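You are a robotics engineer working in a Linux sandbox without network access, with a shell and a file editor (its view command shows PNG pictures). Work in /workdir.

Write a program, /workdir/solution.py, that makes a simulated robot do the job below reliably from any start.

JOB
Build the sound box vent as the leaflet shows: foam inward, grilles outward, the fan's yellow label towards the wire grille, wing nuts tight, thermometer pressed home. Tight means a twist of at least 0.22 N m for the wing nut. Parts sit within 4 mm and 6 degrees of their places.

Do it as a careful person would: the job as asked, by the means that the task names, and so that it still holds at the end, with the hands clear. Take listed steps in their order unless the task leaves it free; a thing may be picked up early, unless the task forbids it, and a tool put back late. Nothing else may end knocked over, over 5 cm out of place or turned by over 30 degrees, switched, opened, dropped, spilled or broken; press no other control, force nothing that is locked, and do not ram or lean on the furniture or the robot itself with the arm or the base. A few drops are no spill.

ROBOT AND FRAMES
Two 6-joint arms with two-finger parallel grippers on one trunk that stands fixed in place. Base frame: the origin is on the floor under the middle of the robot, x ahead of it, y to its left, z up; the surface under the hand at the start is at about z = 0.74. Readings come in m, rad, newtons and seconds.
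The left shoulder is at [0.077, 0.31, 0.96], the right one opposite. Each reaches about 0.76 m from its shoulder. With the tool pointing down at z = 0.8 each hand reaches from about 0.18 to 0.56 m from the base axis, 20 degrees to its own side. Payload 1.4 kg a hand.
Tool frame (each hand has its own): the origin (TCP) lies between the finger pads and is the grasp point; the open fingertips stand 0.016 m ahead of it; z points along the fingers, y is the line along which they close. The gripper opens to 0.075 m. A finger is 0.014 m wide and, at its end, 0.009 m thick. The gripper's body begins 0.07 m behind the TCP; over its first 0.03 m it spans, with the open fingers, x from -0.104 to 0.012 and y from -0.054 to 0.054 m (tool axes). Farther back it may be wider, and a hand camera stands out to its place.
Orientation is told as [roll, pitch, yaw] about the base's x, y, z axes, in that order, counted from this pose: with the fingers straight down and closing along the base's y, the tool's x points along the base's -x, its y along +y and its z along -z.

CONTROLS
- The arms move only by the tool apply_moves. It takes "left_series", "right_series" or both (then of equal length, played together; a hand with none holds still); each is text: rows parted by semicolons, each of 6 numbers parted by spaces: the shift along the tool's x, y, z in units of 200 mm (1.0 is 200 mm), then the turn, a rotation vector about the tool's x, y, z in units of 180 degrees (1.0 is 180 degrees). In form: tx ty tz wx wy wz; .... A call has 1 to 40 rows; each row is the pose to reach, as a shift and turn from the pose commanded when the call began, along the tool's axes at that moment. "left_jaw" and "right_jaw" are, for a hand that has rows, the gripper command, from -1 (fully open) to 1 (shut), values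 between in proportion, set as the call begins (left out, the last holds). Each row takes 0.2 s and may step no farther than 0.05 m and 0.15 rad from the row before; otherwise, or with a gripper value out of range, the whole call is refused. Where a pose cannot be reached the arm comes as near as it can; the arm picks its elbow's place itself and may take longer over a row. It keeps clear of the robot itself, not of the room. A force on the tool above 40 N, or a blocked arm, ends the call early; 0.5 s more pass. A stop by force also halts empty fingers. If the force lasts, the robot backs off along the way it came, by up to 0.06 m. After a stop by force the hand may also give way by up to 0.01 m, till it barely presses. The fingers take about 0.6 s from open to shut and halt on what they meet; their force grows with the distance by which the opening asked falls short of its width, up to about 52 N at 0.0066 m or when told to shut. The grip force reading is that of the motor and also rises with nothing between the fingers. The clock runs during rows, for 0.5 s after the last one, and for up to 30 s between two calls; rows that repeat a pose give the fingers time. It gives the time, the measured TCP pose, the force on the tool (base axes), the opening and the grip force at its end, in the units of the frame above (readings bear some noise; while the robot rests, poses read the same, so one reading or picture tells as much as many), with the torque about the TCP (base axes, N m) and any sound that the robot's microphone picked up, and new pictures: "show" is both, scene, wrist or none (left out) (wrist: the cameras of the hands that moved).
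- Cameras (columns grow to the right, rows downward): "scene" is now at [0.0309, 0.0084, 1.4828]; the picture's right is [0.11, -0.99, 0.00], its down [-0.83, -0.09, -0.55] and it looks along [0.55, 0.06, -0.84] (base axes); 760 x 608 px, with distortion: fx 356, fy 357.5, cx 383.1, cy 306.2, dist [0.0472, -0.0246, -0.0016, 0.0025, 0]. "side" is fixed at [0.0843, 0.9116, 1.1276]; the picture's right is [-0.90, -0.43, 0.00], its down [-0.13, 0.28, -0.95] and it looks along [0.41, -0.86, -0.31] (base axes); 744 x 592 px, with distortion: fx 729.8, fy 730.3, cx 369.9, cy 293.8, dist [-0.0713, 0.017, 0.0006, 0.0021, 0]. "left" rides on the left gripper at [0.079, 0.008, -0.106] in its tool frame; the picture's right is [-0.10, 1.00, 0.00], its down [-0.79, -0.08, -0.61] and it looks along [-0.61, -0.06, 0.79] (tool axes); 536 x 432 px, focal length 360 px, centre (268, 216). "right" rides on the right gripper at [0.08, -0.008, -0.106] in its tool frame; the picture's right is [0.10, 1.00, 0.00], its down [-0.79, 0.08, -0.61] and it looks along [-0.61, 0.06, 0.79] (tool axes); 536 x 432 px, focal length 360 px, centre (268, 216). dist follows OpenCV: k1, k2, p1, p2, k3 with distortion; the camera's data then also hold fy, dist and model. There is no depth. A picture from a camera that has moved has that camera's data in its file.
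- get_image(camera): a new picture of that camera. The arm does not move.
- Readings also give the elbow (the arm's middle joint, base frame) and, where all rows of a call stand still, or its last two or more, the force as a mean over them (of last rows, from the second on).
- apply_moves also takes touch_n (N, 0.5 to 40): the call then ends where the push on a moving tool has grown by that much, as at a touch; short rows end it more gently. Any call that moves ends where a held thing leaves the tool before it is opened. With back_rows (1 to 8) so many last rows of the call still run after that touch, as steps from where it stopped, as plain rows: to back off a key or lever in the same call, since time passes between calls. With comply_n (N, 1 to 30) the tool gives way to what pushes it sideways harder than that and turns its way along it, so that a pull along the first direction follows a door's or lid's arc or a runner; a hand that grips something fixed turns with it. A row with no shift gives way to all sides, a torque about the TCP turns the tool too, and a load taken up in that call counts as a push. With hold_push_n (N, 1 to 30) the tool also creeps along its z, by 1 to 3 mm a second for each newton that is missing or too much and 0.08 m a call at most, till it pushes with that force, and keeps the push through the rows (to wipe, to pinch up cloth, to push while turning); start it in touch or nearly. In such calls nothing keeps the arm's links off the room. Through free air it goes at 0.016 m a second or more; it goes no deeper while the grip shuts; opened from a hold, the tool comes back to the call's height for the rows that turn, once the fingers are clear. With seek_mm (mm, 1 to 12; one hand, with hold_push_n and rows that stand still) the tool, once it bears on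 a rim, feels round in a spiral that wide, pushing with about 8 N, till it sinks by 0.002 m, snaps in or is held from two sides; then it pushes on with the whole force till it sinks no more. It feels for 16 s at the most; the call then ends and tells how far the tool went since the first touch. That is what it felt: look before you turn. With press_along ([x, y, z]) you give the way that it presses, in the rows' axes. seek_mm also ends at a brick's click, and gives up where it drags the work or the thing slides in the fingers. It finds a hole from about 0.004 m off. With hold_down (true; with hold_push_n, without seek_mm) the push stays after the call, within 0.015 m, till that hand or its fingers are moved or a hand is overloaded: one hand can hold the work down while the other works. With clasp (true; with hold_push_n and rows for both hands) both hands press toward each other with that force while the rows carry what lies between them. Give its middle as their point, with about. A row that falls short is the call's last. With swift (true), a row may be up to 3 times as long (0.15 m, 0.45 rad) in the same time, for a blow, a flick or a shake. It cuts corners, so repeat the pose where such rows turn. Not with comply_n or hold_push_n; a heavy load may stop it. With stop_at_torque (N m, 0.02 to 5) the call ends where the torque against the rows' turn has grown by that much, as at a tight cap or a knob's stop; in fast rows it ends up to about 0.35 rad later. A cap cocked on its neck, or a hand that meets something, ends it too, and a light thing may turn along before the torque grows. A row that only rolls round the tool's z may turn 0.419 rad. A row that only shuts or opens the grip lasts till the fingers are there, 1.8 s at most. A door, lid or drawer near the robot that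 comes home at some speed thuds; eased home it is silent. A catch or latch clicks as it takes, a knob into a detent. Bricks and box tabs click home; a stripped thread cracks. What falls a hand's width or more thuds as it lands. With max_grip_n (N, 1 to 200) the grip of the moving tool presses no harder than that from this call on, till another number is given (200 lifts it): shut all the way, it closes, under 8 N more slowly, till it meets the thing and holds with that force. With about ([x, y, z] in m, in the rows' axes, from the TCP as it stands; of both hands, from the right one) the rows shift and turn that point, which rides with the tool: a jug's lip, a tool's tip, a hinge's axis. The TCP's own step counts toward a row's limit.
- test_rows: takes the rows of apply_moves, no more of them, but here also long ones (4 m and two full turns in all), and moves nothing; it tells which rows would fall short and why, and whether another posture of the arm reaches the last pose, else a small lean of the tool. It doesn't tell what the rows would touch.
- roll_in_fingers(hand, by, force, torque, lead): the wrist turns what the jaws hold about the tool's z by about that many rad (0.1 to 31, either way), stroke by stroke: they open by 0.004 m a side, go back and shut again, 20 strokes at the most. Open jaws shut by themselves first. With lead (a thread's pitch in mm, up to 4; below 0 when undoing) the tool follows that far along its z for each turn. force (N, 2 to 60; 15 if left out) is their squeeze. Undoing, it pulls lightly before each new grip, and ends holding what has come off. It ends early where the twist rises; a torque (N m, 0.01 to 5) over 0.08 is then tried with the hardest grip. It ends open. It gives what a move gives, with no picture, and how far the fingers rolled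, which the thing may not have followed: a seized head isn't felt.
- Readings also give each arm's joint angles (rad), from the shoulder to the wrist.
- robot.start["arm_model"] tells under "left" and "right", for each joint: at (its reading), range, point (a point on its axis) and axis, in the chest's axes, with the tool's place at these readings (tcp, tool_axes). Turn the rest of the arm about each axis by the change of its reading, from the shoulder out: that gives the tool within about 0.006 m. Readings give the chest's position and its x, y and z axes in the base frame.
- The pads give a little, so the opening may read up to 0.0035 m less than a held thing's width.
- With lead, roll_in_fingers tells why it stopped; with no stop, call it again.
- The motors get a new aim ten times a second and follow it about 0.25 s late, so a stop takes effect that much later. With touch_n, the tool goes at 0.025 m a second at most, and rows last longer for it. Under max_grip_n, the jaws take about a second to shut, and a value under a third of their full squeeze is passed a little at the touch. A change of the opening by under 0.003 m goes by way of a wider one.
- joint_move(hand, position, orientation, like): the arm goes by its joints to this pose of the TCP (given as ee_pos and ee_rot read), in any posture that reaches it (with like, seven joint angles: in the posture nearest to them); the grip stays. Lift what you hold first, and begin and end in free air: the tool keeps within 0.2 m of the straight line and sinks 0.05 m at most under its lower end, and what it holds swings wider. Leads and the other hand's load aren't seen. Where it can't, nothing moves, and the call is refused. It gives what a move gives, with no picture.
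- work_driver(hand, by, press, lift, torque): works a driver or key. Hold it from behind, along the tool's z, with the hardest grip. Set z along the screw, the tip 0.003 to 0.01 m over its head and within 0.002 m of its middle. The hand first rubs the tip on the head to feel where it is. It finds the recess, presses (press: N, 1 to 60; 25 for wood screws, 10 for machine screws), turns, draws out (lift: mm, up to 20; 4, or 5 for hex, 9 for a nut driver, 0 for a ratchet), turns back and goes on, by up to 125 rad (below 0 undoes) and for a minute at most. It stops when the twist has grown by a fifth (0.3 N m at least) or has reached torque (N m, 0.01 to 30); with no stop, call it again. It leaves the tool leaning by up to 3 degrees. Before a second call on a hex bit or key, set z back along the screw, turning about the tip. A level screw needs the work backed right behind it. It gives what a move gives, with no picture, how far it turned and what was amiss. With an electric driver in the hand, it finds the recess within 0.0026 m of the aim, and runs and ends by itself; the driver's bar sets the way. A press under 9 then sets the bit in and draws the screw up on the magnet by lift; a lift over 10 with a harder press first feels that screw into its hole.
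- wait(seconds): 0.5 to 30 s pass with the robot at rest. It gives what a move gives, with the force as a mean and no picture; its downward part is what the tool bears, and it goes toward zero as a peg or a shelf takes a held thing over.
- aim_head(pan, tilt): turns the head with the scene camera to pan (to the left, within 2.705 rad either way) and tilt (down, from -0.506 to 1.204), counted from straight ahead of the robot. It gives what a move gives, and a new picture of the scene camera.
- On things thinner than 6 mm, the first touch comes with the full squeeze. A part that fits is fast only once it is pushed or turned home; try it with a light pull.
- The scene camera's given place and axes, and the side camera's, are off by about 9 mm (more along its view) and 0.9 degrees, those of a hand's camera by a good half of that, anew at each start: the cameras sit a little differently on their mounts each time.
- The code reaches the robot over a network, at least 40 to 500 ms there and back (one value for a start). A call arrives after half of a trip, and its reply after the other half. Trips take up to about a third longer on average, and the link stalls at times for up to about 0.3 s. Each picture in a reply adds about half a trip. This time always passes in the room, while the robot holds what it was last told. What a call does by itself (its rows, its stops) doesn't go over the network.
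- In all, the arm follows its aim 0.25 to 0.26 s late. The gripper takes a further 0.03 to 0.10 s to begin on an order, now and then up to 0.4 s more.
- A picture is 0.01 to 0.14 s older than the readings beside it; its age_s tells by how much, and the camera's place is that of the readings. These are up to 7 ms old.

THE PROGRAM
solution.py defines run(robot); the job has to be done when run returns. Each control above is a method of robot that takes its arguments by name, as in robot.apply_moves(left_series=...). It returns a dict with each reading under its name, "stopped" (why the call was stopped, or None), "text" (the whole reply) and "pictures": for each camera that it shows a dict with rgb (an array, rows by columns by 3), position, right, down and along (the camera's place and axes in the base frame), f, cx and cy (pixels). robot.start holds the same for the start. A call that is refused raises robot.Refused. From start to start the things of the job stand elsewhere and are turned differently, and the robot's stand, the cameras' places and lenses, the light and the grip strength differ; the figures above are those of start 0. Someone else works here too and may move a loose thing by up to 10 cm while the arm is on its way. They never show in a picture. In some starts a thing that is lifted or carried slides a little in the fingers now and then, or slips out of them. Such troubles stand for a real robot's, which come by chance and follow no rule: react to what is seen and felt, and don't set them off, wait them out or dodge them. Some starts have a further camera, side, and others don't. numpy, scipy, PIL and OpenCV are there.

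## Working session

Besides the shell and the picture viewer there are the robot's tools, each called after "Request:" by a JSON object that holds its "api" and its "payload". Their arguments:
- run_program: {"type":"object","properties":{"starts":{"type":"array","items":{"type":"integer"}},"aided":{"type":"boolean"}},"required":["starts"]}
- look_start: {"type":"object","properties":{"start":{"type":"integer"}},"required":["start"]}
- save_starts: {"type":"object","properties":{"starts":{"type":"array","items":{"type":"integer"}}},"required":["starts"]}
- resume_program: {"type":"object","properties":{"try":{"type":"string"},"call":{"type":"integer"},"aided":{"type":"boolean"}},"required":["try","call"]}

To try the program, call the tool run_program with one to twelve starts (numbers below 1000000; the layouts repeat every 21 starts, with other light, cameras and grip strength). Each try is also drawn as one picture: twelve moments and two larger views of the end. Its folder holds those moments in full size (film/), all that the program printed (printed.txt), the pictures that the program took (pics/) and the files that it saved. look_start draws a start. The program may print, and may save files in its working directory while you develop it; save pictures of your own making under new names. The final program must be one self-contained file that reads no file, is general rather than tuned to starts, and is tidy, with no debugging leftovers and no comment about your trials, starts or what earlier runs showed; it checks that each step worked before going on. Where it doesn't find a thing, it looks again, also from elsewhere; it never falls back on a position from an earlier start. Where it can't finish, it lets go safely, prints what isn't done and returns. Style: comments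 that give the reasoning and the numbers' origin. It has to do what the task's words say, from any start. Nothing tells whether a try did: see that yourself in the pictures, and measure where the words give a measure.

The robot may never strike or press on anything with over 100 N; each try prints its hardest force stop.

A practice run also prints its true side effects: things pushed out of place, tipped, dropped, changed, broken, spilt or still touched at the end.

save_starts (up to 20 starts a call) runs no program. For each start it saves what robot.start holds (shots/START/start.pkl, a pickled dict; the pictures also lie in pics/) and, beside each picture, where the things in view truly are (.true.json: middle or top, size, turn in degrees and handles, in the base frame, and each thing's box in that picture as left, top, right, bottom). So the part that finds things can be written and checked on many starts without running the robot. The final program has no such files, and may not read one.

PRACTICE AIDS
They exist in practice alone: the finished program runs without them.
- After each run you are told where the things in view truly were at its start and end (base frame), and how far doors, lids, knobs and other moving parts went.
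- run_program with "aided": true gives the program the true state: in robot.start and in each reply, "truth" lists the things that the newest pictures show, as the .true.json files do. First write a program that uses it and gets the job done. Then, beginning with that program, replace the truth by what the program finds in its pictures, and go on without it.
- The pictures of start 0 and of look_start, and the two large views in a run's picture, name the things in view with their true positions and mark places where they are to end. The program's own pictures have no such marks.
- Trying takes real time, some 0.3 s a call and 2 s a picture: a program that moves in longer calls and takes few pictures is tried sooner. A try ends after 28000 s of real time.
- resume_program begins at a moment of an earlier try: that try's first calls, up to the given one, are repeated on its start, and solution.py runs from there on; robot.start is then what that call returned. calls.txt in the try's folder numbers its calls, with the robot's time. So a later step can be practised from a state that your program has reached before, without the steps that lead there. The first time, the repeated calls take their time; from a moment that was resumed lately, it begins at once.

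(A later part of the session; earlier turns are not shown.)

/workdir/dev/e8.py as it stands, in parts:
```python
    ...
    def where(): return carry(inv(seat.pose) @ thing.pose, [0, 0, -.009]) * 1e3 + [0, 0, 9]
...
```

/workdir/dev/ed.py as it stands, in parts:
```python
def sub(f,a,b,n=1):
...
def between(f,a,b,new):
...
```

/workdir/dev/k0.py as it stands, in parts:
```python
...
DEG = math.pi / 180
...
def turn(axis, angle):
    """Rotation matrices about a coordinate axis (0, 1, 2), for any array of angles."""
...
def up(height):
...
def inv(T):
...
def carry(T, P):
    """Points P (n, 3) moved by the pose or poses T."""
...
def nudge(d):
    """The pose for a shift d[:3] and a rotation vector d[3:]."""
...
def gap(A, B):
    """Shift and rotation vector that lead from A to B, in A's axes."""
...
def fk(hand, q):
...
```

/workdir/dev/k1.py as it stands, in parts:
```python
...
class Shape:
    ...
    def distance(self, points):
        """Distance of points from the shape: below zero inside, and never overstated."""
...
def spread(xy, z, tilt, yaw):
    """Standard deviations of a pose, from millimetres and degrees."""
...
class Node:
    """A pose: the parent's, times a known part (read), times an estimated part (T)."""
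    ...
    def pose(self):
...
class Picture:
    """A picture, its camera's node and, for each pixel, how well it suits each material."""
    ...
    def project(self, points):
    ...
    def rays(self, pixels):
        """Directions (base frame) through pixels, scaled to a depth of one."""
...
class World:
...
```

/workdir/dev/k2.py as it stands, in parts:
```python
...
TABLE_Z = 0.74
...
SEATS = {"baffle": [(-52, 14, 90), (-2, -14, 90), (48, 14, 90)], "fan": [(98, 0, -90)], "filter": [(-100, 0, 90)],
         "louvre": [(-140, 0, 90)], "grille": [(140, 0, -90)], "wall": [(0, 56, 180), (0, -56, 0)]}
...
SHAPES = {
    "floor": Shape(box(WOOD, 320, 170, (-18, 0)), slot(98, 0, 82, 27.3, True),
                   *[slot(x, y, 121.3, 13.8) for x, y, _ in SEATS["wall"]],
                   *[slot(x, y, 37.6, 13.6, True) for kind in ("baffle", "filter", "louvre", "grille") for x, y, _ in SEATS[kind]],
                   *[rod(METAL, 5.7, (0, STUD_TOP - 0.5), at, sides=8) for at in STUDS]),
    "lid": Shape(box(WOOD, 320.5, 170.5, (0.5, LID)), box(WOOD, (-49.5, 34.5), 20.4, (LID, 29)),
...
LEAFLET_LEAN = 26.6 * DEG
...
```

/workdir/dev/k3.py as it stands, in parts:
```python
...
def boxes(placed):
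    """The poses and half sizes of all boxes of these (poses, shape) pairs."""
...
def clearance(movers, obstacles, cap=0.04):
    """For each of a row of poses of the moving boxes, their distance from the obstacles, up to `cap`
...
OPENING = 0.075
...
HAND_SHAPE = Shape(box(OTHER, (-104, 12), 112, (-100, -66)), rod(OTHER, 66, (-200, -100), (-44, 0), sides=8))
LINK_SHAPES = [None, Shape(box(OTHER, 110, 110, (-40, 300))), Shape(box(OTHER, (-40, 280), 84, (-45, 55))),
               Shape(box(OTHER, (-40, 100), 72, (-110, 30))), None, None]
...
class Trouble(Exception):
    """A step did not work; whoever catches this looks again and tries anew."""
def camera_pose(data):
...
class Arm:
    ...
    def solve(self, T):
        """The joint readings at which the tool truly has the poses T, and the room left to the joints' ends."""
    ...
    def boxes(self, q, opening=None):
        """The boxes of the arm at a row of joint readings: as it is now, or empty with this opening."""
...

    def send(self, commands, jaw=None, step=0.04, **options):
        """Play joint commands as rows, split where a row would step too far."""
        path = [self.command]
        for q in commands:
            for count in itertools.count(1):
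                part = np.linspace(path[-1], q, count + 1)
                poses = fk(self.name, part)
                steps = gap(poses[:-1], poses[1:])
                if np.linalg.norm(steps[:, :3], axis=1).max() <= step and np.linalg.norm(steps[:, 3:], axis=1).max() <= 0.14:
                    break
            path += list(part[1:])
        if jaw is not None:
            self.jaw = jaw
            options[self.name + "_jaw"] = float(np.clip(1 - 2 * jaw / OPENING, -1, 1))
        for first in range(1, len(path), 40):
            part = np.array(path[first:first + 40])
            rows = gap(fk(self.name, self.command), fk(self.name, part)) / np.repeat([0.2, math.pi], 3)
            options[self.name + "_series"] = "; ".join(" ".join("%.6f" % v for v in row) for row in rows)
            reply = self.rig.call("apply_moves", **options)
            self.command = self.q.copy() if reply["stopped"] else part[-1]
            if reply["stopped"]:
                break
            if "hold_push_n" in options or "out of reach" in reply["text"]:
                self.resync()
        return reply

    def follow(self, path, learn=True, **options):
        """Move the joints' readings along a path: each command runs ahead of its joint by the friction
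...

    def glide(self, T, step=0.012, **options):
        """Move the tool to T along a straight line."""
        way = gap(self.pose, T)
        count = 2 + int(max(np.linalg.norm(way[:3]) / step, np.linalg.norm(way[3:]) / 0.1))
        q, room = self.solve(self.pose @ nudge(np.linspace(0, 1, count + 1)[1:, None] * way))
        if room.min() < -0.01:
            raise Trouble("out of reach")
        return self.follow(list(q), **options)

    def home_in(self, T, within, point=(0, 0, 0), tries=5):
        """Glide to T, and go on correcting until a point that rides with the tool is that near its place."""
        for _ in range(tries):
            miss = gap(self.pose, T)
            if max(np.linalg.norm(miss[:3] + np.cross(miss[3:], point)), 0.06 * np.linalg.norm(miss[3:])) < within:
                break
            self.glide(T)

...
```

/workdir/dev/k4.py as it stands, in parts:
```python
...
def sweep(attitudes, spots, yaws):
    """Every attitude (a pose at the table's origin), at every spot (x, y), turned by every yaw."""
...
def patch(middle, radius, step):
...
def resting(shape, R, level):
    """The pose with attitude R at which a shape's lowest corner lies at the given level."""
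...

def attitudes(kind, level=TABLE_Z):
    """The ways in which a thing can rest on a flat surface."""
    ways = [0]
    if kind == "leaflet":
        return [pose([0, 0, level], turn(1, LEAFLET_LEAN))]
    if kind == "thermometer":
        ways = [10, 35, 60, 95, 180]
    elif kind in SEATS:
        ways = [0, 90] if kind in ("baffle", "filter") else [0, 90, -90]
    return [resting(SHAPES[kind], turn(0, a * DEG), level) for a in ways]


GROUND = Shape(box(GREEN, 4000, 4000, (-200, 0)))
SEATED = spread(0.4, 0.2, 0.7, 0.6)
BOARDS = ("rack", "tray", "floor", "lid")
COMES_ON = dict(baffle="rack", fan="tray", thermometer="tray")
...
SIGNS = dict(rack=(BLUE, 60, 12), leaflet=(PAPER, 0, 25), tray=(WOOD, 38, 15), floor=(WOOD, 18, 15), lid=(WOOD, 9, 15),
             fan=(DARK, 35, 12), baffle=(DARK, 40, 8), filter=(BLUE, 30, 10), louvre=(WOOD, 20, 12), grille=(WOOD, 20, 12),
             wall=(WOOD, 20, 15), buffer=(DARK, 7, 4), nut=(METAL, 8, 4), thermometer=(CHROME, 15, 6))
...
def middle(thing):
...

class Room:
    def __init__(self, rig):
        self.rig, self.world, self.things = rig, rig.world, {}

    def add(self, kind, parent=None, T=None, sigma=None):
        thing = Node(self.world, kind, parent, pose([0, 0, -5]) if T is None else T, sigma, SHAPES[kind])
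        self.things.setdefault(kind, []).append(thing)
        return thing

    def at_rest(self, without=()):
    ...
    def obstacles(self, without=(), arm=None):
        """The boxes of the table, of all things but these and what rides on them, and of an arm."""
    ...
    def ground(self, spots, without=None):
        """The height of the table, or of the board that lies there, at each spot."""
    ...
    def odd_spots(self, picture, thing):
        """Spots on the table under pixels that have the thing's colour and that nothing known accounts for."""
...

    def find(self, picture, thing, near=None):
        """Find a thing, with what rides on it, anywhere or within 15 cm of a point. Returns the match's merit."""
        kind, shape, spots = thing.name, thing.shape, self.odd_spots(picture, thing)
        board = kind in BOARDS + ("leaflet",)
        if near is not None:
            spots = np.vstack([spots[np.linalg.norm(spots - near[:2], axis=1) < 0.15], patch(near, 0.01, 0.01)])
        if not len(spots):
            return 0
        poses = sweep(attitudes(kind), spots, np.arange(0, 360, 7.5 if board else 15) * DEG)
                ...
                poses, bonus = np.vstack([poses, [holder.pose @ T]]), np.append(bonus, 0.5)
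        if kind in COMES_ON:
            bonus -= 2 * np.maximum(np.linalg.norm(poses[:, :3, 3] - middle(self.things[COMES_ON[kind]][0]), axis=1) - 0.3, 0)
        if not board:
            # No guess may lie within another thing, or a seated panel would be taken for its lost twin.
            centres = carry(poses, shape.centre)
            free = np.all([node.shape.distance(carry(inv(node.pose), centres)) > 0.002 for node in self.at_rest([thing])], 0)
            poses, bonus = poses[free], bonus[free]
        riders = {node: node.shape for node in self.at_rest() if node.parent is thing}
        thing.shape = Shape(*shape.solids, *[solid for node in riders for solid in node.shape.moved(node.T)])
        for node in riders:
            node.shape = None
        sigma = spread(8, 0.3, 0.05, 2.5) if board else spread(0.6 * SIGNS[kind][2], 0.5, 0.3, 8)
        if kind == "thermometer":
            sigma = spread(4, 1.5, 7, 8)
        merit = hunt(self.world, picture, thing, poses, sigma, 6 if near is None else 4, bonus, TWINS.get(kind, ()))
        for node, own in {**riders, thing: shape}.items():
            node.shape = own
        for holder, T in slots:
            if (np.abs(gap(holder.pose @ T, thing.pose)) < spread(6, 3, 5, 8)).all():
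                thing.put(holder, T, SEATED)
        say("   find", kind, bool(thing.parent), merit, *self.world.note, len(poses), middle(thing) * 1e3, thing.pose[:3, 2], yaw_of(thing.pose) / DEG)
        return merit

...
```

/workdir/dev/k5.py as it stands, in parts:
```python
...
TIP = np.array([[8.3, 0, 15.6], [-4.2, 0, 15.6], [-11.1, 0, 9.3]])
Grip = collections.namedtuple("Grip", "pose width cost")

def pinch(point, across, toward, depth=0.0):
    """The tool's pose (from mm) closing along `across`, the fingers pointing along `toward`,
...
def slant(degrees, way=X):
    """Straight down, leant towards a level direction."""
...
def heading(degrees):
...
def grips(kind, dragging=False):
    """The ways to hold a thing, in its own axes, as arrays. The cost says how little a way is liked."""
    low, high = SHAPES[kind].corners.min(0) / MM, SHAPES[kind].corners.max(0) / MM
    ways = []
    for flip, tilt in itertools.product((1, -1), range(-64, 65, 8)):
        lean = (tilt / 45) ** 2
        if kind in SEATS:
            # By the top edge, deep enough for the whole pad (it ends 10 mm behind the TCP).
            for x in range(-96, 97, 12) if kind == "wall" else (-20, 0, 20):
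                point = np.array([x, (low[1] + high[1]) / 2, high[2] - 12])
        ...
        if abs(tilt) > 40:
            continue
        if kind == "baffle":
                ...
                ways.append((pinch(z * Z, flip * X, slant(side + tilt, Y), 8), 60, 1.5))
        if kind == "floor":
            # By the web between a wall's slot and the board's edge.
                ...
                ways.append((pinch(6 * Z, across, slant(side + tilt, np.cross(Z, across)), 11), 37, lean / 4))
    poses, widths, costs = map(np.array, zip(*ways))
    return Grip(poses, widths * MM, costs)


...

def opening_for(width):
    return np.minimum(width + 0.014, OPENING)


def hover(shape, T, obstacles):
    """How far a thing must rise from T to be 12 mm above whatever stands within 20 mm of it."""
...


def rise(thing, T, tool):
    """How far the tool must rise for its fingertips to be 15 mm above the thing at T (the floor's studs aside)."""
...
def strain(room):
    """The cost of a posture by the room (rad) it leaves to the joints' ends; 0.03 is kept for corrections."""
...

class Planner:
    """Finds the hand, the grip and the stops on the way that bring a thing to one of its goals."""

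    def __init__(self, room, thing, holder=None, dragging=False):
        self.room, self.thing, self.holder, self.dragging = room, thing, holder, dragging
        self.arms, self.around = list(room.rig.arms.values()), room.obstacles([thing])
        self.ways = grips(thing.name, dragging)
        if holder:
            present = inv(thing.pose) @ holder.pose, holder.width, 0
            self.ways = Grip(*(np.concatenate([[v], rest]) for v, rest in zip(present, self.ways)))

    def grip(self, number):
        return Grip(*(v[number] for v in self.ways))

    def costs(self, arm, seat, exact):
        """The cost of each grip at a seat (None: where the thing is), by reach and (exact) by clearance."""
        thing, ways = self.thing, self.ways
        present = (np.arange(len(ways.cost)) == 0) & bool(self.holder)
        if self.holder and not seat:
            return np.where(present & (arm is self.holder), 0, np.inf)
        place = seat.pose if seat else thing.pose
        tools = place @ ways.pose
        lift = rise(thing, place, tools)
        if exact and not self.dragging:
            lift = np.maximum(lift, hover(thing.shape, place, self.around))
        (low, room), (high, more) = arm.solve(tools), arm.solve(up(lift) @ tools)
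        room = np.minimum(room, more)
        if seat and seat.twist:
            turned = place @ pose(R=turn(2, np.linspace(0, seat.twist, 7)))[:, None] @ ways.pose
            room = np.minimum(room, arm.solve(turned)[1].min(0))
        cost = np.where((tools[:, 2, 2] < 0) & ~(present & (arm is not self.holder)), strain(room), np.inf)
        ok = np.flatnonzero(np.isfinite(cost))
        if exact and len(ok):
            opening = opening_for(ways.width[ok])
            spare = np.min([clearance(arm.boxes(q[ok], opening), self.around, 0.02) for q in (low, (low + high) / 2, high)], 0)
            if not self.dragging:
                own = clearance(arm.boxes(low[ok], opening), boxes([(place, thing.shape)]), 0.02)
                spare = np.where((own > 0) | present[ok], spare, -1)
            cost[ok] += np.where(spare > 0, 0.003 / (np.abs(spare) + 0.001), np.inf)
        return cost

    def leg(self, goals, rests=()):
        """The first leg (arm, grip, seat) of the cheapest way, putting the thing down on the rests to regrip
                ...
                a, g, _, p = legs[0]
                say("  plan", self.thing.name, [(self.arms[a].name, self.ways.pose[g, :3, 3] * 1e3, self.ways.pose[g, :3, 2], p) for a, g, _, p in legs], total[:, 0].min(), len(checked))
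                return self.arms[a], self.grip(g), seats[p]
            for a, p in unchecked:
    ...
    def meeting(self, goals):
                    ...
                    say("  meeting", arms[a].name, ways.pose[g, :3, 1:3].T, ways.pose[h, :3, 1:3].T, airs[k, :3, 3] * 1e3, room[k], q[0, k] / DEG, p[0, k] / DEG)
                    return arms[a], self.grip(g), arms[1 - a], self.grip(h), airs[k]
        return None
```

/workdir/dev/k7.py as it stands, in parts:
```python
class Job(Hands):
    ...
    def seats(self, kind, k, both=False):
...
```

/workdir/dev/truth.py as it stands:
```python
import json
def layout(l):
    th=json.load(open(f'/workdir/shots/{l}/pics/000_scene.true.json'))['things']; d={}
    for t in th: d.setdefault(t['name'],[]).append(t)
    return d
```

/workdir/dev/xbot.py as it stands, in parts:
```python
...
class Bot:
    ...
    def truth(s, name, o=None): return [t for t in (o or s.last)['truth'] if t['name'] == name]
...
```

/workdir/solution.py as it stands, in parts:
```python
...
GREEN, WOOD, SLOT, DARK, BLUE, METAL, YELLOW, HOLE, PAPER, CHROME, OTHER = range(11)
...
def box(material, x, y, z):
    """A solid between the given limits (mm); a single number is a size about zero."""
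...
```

View /workdir/start0/pics/000_scene.png

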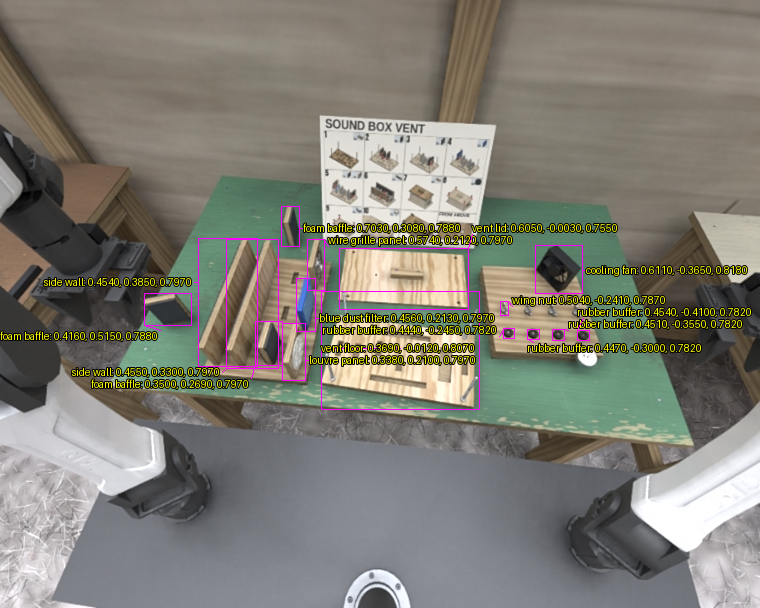

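```bash
cd /workdir; python - <<'E'
exec(open('dev/truth.py').read())
import math
def f(t):
    x,y,z=t['centre']; s=.3 if y>0 else -.3; r=math.hypot(x-.06,y-s); az=math.degrees(math.atan2(y-s,x-.06))
    return '(%3.0f,%4.0f,%3.0f|r%3.0f y%3.0f%s)'%(x*1e3,y*1e3,z*1e3-740,r*1e3,(t['yaw']-az+90)%180-90,' T%d'%t['tilt'] if t['tilt']>5 else '')
for l in range(21):
    D=layout(l); g=lambda n:'%3.0f,%4.0f,%3.0f'%(D[n][0]['centre'][0]*1e3,D[n][0]['centre'][1]*1e3,D[n][0]['yaw'])
    print('%2d'%l,'F',g('vent floor'),'L',g('vent lid'),'R',g('blue dust filter'),'fan',f(D['cooling fan'][0]),'B',*[f(t) for t in D['foam baffle']])
E
```

```text
 0 F 369, -12,-93 L 605,  -3, 92 R 456, 213,  1 fan (611,-365, 78|r555 y 40) B (350, 269, 57|r292 y  7) (703, 308, 48|r643 y  2) (416, 515, 48|r416 y 81)
 1 F 434,  50,-88 L 640,  50,-90 R 546, 274, -7 fan (580,-194, 78|r531 y-27) B (448, 343, 57|r390 y-13) (552, 331, 57|r493 y-11) (595, 533, 48|r584 y-57)
 2 F 385,-100,-90 L 585, -98,-93 R 460, 125,  0 fan (509,-355, 78|r452 y 35) B (518, 386, 48|r466 y 18) (653, 120, 48|r620 y-70) (322,  86, 48|r338 y 40)
 3 F 385, 100,-90 L 590, 100,-90 R 479, 302,  0 fan (439,-204, 78|r391 y 89) B (374, 359, 57|r319 y-11) (479, 359, 57|r423 y -8) (371, 603, 48|r434 y-26)
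 4 F 471, 109,-86 L 671, 107,-89 R 574, 324,  1 fan (592,-201, 78|r541 y 18) B (468, 379, 57|r416 y-10) (572, 603, 48|r595 y-11) (678, 383, 57|r624 y -7)
 5 F 433, -10,-86 L 661,   7,-87 R 569, 215,  1 fan (523,-412, 78|r476 y-80) B (378, 477, 48|r364 y-69) (568, 272, 57|r509 y  4) (645, 472, 48|r610 y 68)
 6 F 461,  33,-90 L 707,  44,-94 R 560, 264, -1 fan (570,-203, 78|r519 y-78) B (457, 323, 57|r398 y -4) (433, 516, 48|r431 y-64) (621, 557, 48|r617 y -9)
 7 F 495, -28,-90 L 698, -47,-86 R 560, 175,  0 fan (568,-386, 78|r515 y 21) B (656, 424, 48|r609 y -4) (435, 438, 48|r400 y-32) (790, 237, 48|r733 y-25)
 8 F 484, -36,-90 L 699, -58,-96 R 569, 167,  1 fan (535,-297, 78|r475 y 89) B (373, 241, 48|r319 y-54) (568, 224, 57|r514 y 10) (783, 193, 48|r731 y 86)
 9 F 377, -87,-81 L 590, -50,-90 R 448, 210, -1 fan (470,-463, 78|r441 y 86) B (344, 268, 57|r286 y  5) (675, 266, 10|r616 y-88 T90) (554, 266, 57|r495 y  3)
10 F 408, 112,-92 L 660, 121,-90 R 510, 325,  0 fan (547,-162, 78|r506 y -6) B (405, 382, 57|r355 y-13) (431, 572, 48|r460 y-49) (781, 354, 48|r723 y 15)
11 F 443,  62,-92 L 636, 105,-89 R 539, 324, -1 fan (368,-255, 78|r311 y  5) B (435, 383, 57|r384 y-13) (579, 577, 48|r588 y 20) (645, 378, 57|r590 y -9)
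12 F 456, -28,-90 L 691,  -3,-87 R 573, 238,  2 fan (431,-265, 12|r373 y 86 T90) B (467, 292, 57|r407 y  3) (572, 295, 57|r512 y  3) (504, 492, 48|r484 y 88)
13 F 374, -63,-83 L 587, -55,-92 R 449, 173,  0 fan (548,-375, 78|r494 y  3) B (343, 229, 57|r292 y 14) (448, 230, 57|r394 y 10) (373, 434, 48|r340 y-31)
14 F 354, -87,-91 L 624, -60,-90 R 499, 166, -1 fan (493,-426, 78|r451 y-31) B (329, 408, 48|r290 y-27) (500, 223, 57|r447 y  9) (531, 414, 48|r485 y-39)
15 F 376, -26,-92 L 590,   0,-90 R 449, 271,  2 fan (449,-264, 78|r391 y-63) B (342, 325, 57|r283 y -3) (686, 307, 48|r626 y -6) (657, 243, 48|r600 y-84)
16 F 435,  50,-90 L 640,  50,-90 R 549, 261,  3 fan (509,-180, 78|r465 y-71) B (495, 511, 48|r483 y-22) (546, 318, 57|r486 y  1) (612, 525, 48|r596 y 27)
17 F 373,  -6,-92 L 590,   0,-90 R 460, 225,  0 fan (488,-395, 78|r438 y-24) B (355, 282, 57|r296 y  3) (567, 497, 48|r544 y 66) (446, 186, 48|r402 y 10)
18 F 480, -92,-84 L 707,-105,-91 R 565, 127, -2 fan (616,-328, 78|r557 y 80) B (362, 139, 48|r342 y-60) (567, 184, 57|r520 y 11) (612, 410, 48|r563 y 81)
19 F 461,  94, 93 L 705, 120,-92 R 548, 345,  1 fan (603,-208, 78|r551 y -4) B (442, 400, 57|r395 y-14) (521, 605, 48|r553 y -9) (778, 342, 48|r719 y 61)
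20 F 475, -88,-93 L 692, -80,-91 R 561, 159, -2 fan (640,-372, 78|r584 y 86) B (458, 219, 57|r406 y 10) (484, 437, 48|r446 y 66) (724, 413, 48|r674 y-87)
```

```bash
cd /workdir; python - <<'E'
import pickle,re,numpy as np,glob,collections
L=pickle.load(open('runs/016_start24/log.pkl','rb'))
for n,name,k,o in L:
    if n in(503,506,508,510): print(n,name,{a:(b if len(str(b))<60 else len(str(b).split(';'))) for a,b in k.items()},'\n  ',o['text'][:420].replace('\n',' | '),[o.get(x) for x in('left_joint angles',)])
print([x for x in L[502][3]])
C=collections.Counter()
for f in glob.glob('runs/01[0-8]*/log.pkl'):
    for n,name,k,o in pickle.load(open(f,'rb')):
        if name=='apply_moves': C[re.sub(r'[-\d.]+','#',o['text'].split('\n')[0])[:230]]+=1
for k,v in C.most_common(14): print(v,k)
E
```

```text
503 apply_moves {'right_jaw': -0.21333333333333337, 'right_series': 28} 
   t: 1027.3 | left_ee_pos: [0.2495, 0.4808, 1.0267] | left_ee_rot: [0.005, -0.129, 0.503] | left_wrist_force: [0.0, 0.3, -0.4] | left_wrist_torque: [-0.03, 0.04, -0.01] | left_grip_width: 0.0467 | left_grasp_force: 0.0 | left_joint angles: [-0.738, 0.023, 0.0, 1.602, 1.389, 1.546, -0.236] | left_elbow: [0.0815, 0.3156, 1.2243] | right_ee_pos: [0.2526, -0.4792, 1.0244] | right_ee_rot: [-0.005, -0.126, -0.504] | right_wrist_force: [1.8, -1.0, [[-0.738, 0.023, 0.0, 1.602, 1.389, 1.546, -0.236]]
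506 get_image {'camera': 'left'} 
   taken [None]
508 apply_moves {'left_series': 4} 
   t: 1040.9 | left_ee_pos: [0.3213, -0.2306, 0.8283] | left_ee_rot: [-0.094, -0.69, -0.056] | left_wrist_force: [-1.1, 1.6, 7.5] | left_wrist_torque: [0.18, 1.18, -0.1] | left_grip_width: 0.0467 | left_grasp_force: 0.0 | left_joint angles: [1.213, 1.173, 0.0, 0.681, 0.871, 2.143, 0.998] | left_elbow: [0.1522, 0.0537, 1.0602] | right_ee_pos: [0.2519, -0.479, 1.0242] | right_ee_rot: [-0.004, -0.124, -0.501] | right_wrist_force: [1.2, -1.4, 0. [[1.213, 1.173, 0.0, 0.681, 0.871, 2.143, 0.998]]
510 apply_moves {'left_series': 4} 
   t: 1043.8 | left_ee_pos: [0.3215, -0.2318, 0.826] | left_ee_rot: [-0.115, -0.679, -0.049] | left_wrist_force: [-0.5, -0.3, 12.2] | left_wrist_torque: [0.38, 1.86, -0.17] | left_grip_width: 0.0467 | left_grasp_force: 0.0 | left_joint angles: [1.208, 1.162, 0.0, 0.709, 0.84, 2.124, 0.995] | left_elbow: [0.1516, 0.0556, 1.0648] | right_ee_pos: [0.2518, -0.479, 1.0241] | right_ee_rot: [-0.004, -0.124, -0.501] | right_wrist_force: [1.4, -1.3,  [[1.208, 1.162, 0.0, 0.709, 0.84, 2.124, 0.995]]
['stopped', 'text', 't', 'left_ee_pos', 'left_ee_rot', 'left_wrist_force', 'left_wrist_torque', 'left_grip_width', 'left_grasp_force', 'left_joint angles', 'left_elbow', 'right_ee_pos', 'right_ee_rot', 'right_wrist_force', 'right_wrist_torque', 'right_grip_width', 'right_grasp_force', 'right_joint angles', 'right_elbow', "right joints allow a turn about the tool's z of", 'chest position', 'chest axes', 'head pan, tilt', 'truth']
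1490 t: #
```

```bash
cd /workdir; python - <<'E'
import cv2,glob,numpy as np
fs=[f for l in range(21) for f in glob.glob(f'shots/{l}/pics/000_side.png')][:4]; print(fs, glob.glob('runs/016_start24/*.png'), glob.glob('runs/016_start24/film/*')[:14])
ims=[cv2.resize(cv2.imread(f),(560,446)) for f in fs]
cv2.imwrite('tmp/a.png',np.vstack([np.hstack(ims[:2]),np.hstack(ims[2:4])]))
E
```

```text
['shots/0/pics/000_side.png', 'shots/1/pics/000_side.png', 'shots/2/pics/000_side.png', 'shots/3/pics/000_side.png'] ['runs/016_start24/film.png'] ['runs/016_start24/film/05_312s.png', 'runs/016_start24/film/10_1095s.png', 'runs/016_start24/film/09_929s.png', 'runs/016_start24/film/06_390s.png', 'runs/016_start24/film/08_744s.png', 'runs/016_start24/film/07_539s.png', 'runs/016_start24/film/02_85s.png', 'runs/016_start24/film/03_152s.png', 'runs/016_start24/film/00_0s.png', 'runs/016_start24/film/04_220s.png', 'runs/016_start24/film/11_1260s.png', 'runs/016_start24/film/01_42s.png']
```

View /workdir/tmp/a.png

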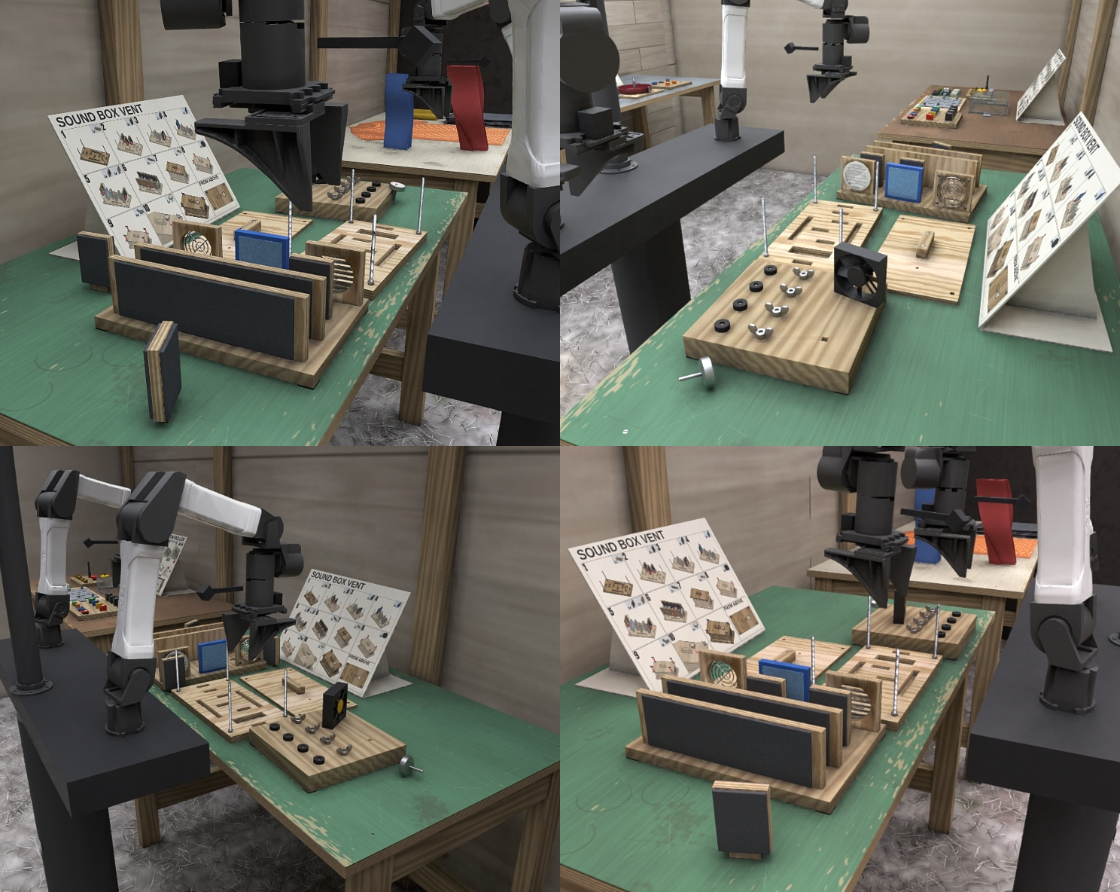

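```bash
cd /workdir; export OMP_NUM_THREADS=1 OPENBLAS_NUM_THREADS=1; python - <<'E'
exec(open('/workdir/dev/lib.py').read())
def P(l,c):
    d=pickle.load(open(f'shots/{l}/start.pkl','rb'))['pictures'][c]; w=World(); n=Node(w,'c'); n.read=camera_pose(d); return Picture(d,n)
def at(p,px,z):
    o=p.camera.pose[:3,3]; r=p.rays(np.array([px],float))[0]; return (o+r*(z-o[2])/r[2])*1e3
s=744/560
for z in(.88,.893,.905):
    print(z,'scene',at(P(0,'scene'),(200,428),z),at(P(0,'scene'),(500,465),z),'side2',at(P(2,'side'),(209*s,(770-446)*s),z),at(P(2,'side'),(68*s,(784-446)*s),z),'side1',at(P(1,'side'),((784-560)*s,129*s),z),'side0',at(P(0,'side'),(425*s,340*s),z))
p=P(2,'side'); a=at(p,(209*s,(770-446)*s),.893)/1e3
for dz in(.04,.05,.06): print(dz,p.project(a-[0,0,dz])/s+[0,446])
E
```

```text
0.88 scene [153.67 323.45 880.  ] [ 150.67 -161.4   880.  ] side2 [ 103.08 -541.96  880.  ] [ -86.82 -464.98  880.  ] side1 [183.35 359.3  880.  ] side0 [150.6  476.67 880.  ]
0.893 scene [151.03 316.65 893.  ] [ 148.08 -157.74  893.  ] side2 [  93.18 -562.29  893.  ] [ -90.89 -487.67  893.  ] side1 [206.62 312.12 893.  ] side0 [147.12 499.51 893.  ]
0.905 scene [148.58 310.38 905.  ] [ 145.7  -154.36  905.  ] side2 [  84.04 -581.05  905.  ] [ -94.65 -508.61  905.  ] side1 [228.09 268.57 905.  ] side0 [143.9  520.59 905.  ]
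0.04 [210.23 793.6 ]
0.05 [210.53 799.37]
0.06 [210.84 805.08]
```

```bash
cd /workdir; cp -r dev /workdir/tmp/dev_ctx3; python - <<'E'
exec(open('/workdir/dev/ed.py').read())
# ---- k3: plate-safe upper arm, several poses in one glide, swift rows
sub('k3.py','Shape(box(OTHER, 110, 110, (-40, 300)))','Shape(box(OTHER, 70, 70, (40, 220)), box(OTHER, 110, 110, (220, 300)))')
between('k3.py','    def send(self, commands','        if jaw is not None:','''    def send(self, commands, jaw=None, **options):
        """Play joint commands as rows, split where a row would step too far."""
        path, limits = [self.command], np.array([0.04, 0.14]) * (3 if options.get("swift") else 1)
        for q in commands:
            for count in itertools.count(1):
                part = np.linspace(path[-1], q, count + 1)
                poses = fk(self.name, part)
                if (np.linalg.norm(gap(poses[:-1], poses[1:]).reshape(-1, 2, 3), axis=2) <= limits).all():
                    break
            path += list(part[1:])
''')
between('k3.py','    def glide(self, T','    def home_in','''    def glide(self, *poses, step=0.012, **options):
        """Move the tool through these poses along straight lines."""
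        path = [self.pose]
        for T in poses:
            way = gap(path[-1], T)
            count = 2 + int(max(np.linalg.norm(way[:3]) / step, np.linalg.norm(way[3:]) / 0.1))
            path += list(path[-1] @ nudge(np.linspace(0, 1, count + 1)[1:, None] * way))
        q, room = self.solve(np.array(path[1:]))
        if room.min() < -0.01:
            raise Trouble("out of reach")
        return self.follow(list(q), **options)

    def lift(self, height, **options):
        """Raise the tool by that much, or as far as it can go."""
        q, room = self.solve(up(np.linspace(0, height, 3 + int(height / 0.012))[1:]) @ self.pose)
        if room[0] > -0.01:
            self.follow(list(q[np.minimum.accumulate(room) > -0.01]), **options)

''')
# ---- k4
between('k4.py','def attitudes(kind','GROUND =','''# How things can come to lie, other than upright: turns about their x and y axes (degrees).
FACE_DOWN, FACE_UP, ON_END, ON_TOP = (-90, 0), (90, 0), (0, 90), (180, 0)
LYING = dict(baffle=[FACE_UP, ON_END, ON_TOP], filter=[FACE_UP, ON_END, ON_TOP], louvre=[FACE_UP, FACE_DOWN, ON_END, ON_TOP],
             grille=[FACE_UP, FACE_DOWN, ON_END, ON_TOP], wall=[FACE_UP, FACE_DOWN, ON_TOP], fan=[FACE_UP, FACE_DOWN],
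             buffer=[(90, 0)], nut=[(90, 0), (122, 0)], thermometer=[(a, 0) for a in (92, 60, 35, 10, 180)])


def attitudes(kind, level=TABLE_Z):
    """The ways in which a thing can rest on a flat surface; the first is the usual one."""
    if kind == "leaflet":
        return [pose([0, 0, level], turn(1, LEAFLET_LEAN))]
    ways = [(0, 0)] * (kind != "thermometer") + LYING.get(kind, [])
    return [resting(SHAPES[kind], turn(0, a * DEG) @ turn(1, b * DEG), level) for a, b in ways]


# The table as a half-space, and the plate that carries the arms (measured from the side camera's pictures).
''')
sub('k4.py','GROUND = Shape(box(GREEN, 4000, 4000, (-200, 0)))','GROUND = Shape(box(GREEN, 4000, 4000, (-200, 0)), box(OTHER, (-100, 158), 1040, (75, 153)))')
sub('k4.py','''        thing = Node(self.world, kind, parent, pose([0, 0, -5]) if T is None else T, sigma, SHAPES[kind])
''','''        thing = Node(self.world, kind, parent, NOWHERE if T is None else T, sigma, SHAPES[kind])
        # What does not ride on a board has to be seen from close by before it is taken.
        thing.sure = parent is not None
''')
sub('k4.py','BOARDS = (','NOWHERE = up(-5)\nBOARDS = (')
between('k4.py','    def find(self, picture, thing, near=None):','        riders = {','''    def find(self, picture, thing, near=None, seats=(), avoid=(), askew=False):
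        """Find a thing, with what rides on it, anywhere or within 15 cm of a point, but not at the points to avoid.
        It may lie in one of the seats, or (askew) lean on something. Returns the match's merit."""
        kind, shape, spots = thing.name, thing.shape, self.odd_spots(picture, thing)
        board = kind in BOARDS + ("leaflet",)
        if near is not None:
            spots = np.vstack([spots[np.linalg.norm(spots - near[:2], axis=1) < 0.15], patch(near, 0.01, 0.01)])
        poses = sweep(attitudes(kind), spots, np.arange(0, 360, 360 if kind == "buffer" and not askew else 7.5 if board else 15) * DEG)
        if not board:
            poses[:, :2, 3] -= carry(poses, shape.centre)[:, :2] - poses[:, :2, 3]
            poses[:, 2, 3] += self.ground(carry(poses, shape.centre)[:, :2], thing) - TABLE_Z
        # A thing mostly rests in its usual way, best of all in a slot or where it was, and near the board that it comes on.
        bonus = 0.3 * (poses[:, 2, 2] > 0.9) if kind != "thermometer" else -0.5 * (poses[:, 2, 2] < -0.9)
        slots = (self.slots(kind) if kind in SEATS else []) + [(seat.parent, seat.T) for seat in seats]
        likely = np.array([holder.pose @ T for holder, T in slots] + [thing.pose])
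        likely = likely[(likely[:, 2, 3] > 0) & (near is None or np.linalg.norm(likely[:, :2, 3] - near[:2], axis=1) < 0.15)]
        poses, bonus = np.vstack([poses, likely]), np.append(bonus, np.full(len(likely), 0.5))
        centres = carry(poses, shape.centre)
        if kind in COMES_ON and near is None:
            bonus -= 2 * np.maximum(np.linalg.norm(centres - middle(self.things[COMES_ON[kind]][0]), axis=1) - 0.3, 0)
        # No guess may lie within another thing, or a seated panel would be taken for its lost twin.
        free = np.all([node.shape.distance(carry(inv(node.pose), centres)) > 0.002 for node in self.at_rest([thing]) if not board and node.name != "floor"]
                      + [np.linalg.norm(centres - point, axis=1) > 0.06 for point in avoid] + [centres[:, 2] > 0], 0)
        if not free.any():
            return 0
        poses, bonus = poses[free], bonus[free]
''')
sub('k4.py','''        if kind == "thermometer":
            sigma = spread(4, 1.5, 7, 8)
''','''        if kind == "thermometer" or askew and not board:
            sigma = spread(0.6 * SIGNS[kind][2], 1 + 60 * shape.radius, 7, 8)
''')
sub('k4.py','''            if (np.abs(gap(holder.pose @ T, thing.pose)) < spread(6, 3, 5, 8)).all():
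''','''            if sits(thing, holder.pose @ T, spread(6, 3, 5, 8)):
''')
sub('k4.py','''class Room:
''','''def sits(thing, T, within):
    """Whether a thing is that near the pose T; how a round one is turned does not matter."""
    off = gap(T, thing.pose)
    if thing.name in ("buffer", "nut", "thermometer"):
        off[3:] = np.linalg.norm(T[:3, 2] - thing.pose[:3, 2]), 0, 0
    return (np.abs(off) < within).all()


class Room:
''')
# ---- k5
sub('k5.py','"pose width cost")','"pose width cost skew", defaults=[0.0])')
between('k5.py','    for flip, tilt in itertools.product((1, -1), range(-64','        if kind == "floor":','''    for flip, tilt in itertools.product((1, -1), range(-80, 81, 8)):
        lean = (tilt / 45) ** 2
        if kind in SEATS:
            # By an edge, deep enough for the whole pad (it ends 10 mm behind the TCP): the top, or else an end or the foot.
            y, width, end = (low[1] + high[1]) / 2, high[1] - low[1], high[0] - 11
            for x in range(-96, 97, 12) if kind == "wall" else (-end, 0, end):
                ways.append((pinch(np.array([x, y, high[2] - 12]), flip * Y, slant(tilt)), width, lean + abs(x) / (150 if kind == "wall" else 80)))
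            if abs(tilt) <= 48 and tilt % 16 == 0:
                for x, z, a in [(side * end, z, -90 * side) for side in (1, -1) for z in (15, 45)] + [(0, 12, 180)]:
                    ways.append((pinch(np.array([x, y, z]), flip * Y, slant(a + tilt)), width, lean + 1))
        if abs(tilt) > 40:
            continue
        if kind == "baffle":
            # Across its width, which is the only way when it lies flat.
            for z, side in itertools.product((45, 74), (-88, 0, 88)):
                ways.append((pinch(z * Z, flip * X, slant(side + tilt, Y), 8), 60, 1.5))
''')
between('k5.py','        if kind == "thermometer":','    poses, widths','''        if kind == "thermometer":
            for a in range(0, 180, 30):
                across = flip * heading(a)
                for side, depth in itertools.product((0, 88, 180, -88), (4, 11)):
                    ways.append((pinch(5.6 * Z, across, slant(side + tilt, np.cross(Z, across)), depth), 39.5, lean / 4 + depth / 20))
                # Or the dial between face and back, the fingertips stopping short of the stem.
                if tilt % 16 == 0:
                    ways += [(pinch(5.6 * Z + 13 * across, face * Z, -turn(2, tilt * DEG) @ across, 9), 11.3, 1) for face in (1, -1)]
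''')
between('k5.py','def opening_for(width):','def hover(','''def opening_for(width, skew=0.0):
    return np.minimum(width + 0.014 + 0.04 * np.abs(np.sin(skew)), OPENING)


def skewed(T, angle):
    """Poses turned on the spot about the vertical."""
    return pose(T[..., :3, 3], turn(2, angle) @ T[..., :3, :3])


''')
between('k5.py','class Planner:','    def leg(self','''class Planner:
    """Finds the hand, the grip and the stops on the way that bring a thing to one of its goals."""

    def __init__(self, room, thing, holder=None, dragging=False, variety=0.0):
        self.room, self.thing, self.holder, self.dragging = room, thing, holder, dragging
        self.arms, self.around = list(room.rig.arms.values()), room.obstacles([thing])
        ways = grips(thing.name, dragging)
        ways = ways.pose, ways.width, ways.cost + variety * room.world.random.uniform(size=len(ways.cost))
        if holder:
            ways = (np.concatenate([[v], rest]) for v, rest in zip((inv(thing.pose) @ holder.pose, holder.width, 0), ways))
        self.ways, self.skews = Grip(*ways), {}

    def grip(self, number, arm=None):
        return Grip(*(v[number] for v in self.ways[:3]), self.skews[arm][number] if arm in self.skews else 0.0)

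    def costs(self, arm, seat, exact):
        """The cost of each grip at a seat (None: where the thing is), by reach and (exact) by clearance.
        A thing that stands free may be taken askew, since the closing pads turn it square."""
        if seat or self.thing.parent or self.thing.name in BOARDS + ("buffer",):
            return self.square_costs(arm, seat, exact)
        angles = np.array([0, 12, -12, 24, -24, 36, -36]) * DEG
        cost = np.array([self.square_costs(arm, None, exact, a) + 5 * abs(a) + 0.7 * bool(a) for a in angles])
        self.skews[arm] = angles[cost.argmin(0)]
        return cost.min(0)

    def square_costs(self, arm, seat, exact, skew=0.0):
        thing, ways = self.thing, self.ways
        present = (np.arange(len(ways.cost)) == 0) & bool(self.holder)
        if self.holder and not seat:
            return np.where(present & (arm is self.holder), 0, np.inf)
        place = seat.pose if seat else thing.pose
        tools = skewed(place @ ways.pose, skew)
        lift = rise(thing, place, tools)
        (low, room), (high, more) = arm.solve(tools), arm.solve(up(lift) @ tools)
        room, fine = np.minimum(room, more), 0.0
        if exact and not self.dragging:
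            # Clear of all around it: a must on the way down to a seat, and welcome on the way up.
            top, more = arm.solve(up(np.maximum(lift, hover(thing.shape, place, self.around))) @ tools)
            high = np.where(more[:, None] > 0.03, top, high)
            room, fine = (np.minimum(room, more), 0.0) if seat else (room, 2.0 * (more <= 0.03))
        if seat and seat.twist:
            turned = place @ pose(R=turn(2, np.linspace(0, seat.twist, 7)))[:, None] @ ways.pose
            room = np.minimum(room, arm.solve(turned)[1].min(0))
        cost = np.where((tools[:, 2, 2] < 0.1) & ~(present & (arm is not self.holder)), strain(room) + fine, np.inf)
        ok = np.flatnonzero(np.isfinite(cost))
        if exact and len(ok):
            opening = opening_for(ways.width[ok], skew)
            spare = np.min([clearance(arm.boxes(q[ok], opening), self.around, 0.02) for q in (low, (low + high) / 2, high)], 0)
            if not self.dragging:
                own = clearance(arm.boxes(low[ok], opening), boxes([(place, thing.shape)]), 0.02)
                spare = np.where((own > 0.002 * bool(skew)) | present[ok], spare, -1)
            if skew:
                swung = clearance(boxes([(np.vstack([[place], tools[ok] @ inv(ways.pose[ok])]) + up(0.006) - up(0), thing.shape)]), self.around)
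                spare = np.where(swung[1:] > min(swung[0] - 0.004, 0.002), spare, -1)
            cost[ok] += np.where(spare > 0, 0.003 / (np.abs(spare) + 0.001), np.inf)
        return cost

''')
sub('k5.py','return self.arms[a], self.grip(g), seats[p]','return self.arms[a], self.grip(g, self.arms[a]), seats[p]')
sub('k5.py','total[:, 0].min(), len(checked))','total[:, 0].min(), len(checked), self.grip(g, self.arms[a]).skew / DEG)')
sub('k5.py','return arms[a], self.grip(g), arms[1 - a]','return arms[a], self.grip(g, arms[a]), arms[1 - a]')
E
cat dev/ed.py
```

```text
def sub(f,a,b,n=1):
    s=open('/workdir/dev/'+f).read(); assert a in s,(f,a); open('/workdir/dev/'+f,'w').write(s.replace(a,b) if n==0 else s.replace(a,b,n))
def between(f,a,b,new):
    s=open('/workdir/dev/'+f).read(); i=s.index(a); j=s.index(b,i) if b else len(s); open('/workdir/dev/'+f,'w').write(s[:i]+new+s[j:])
```

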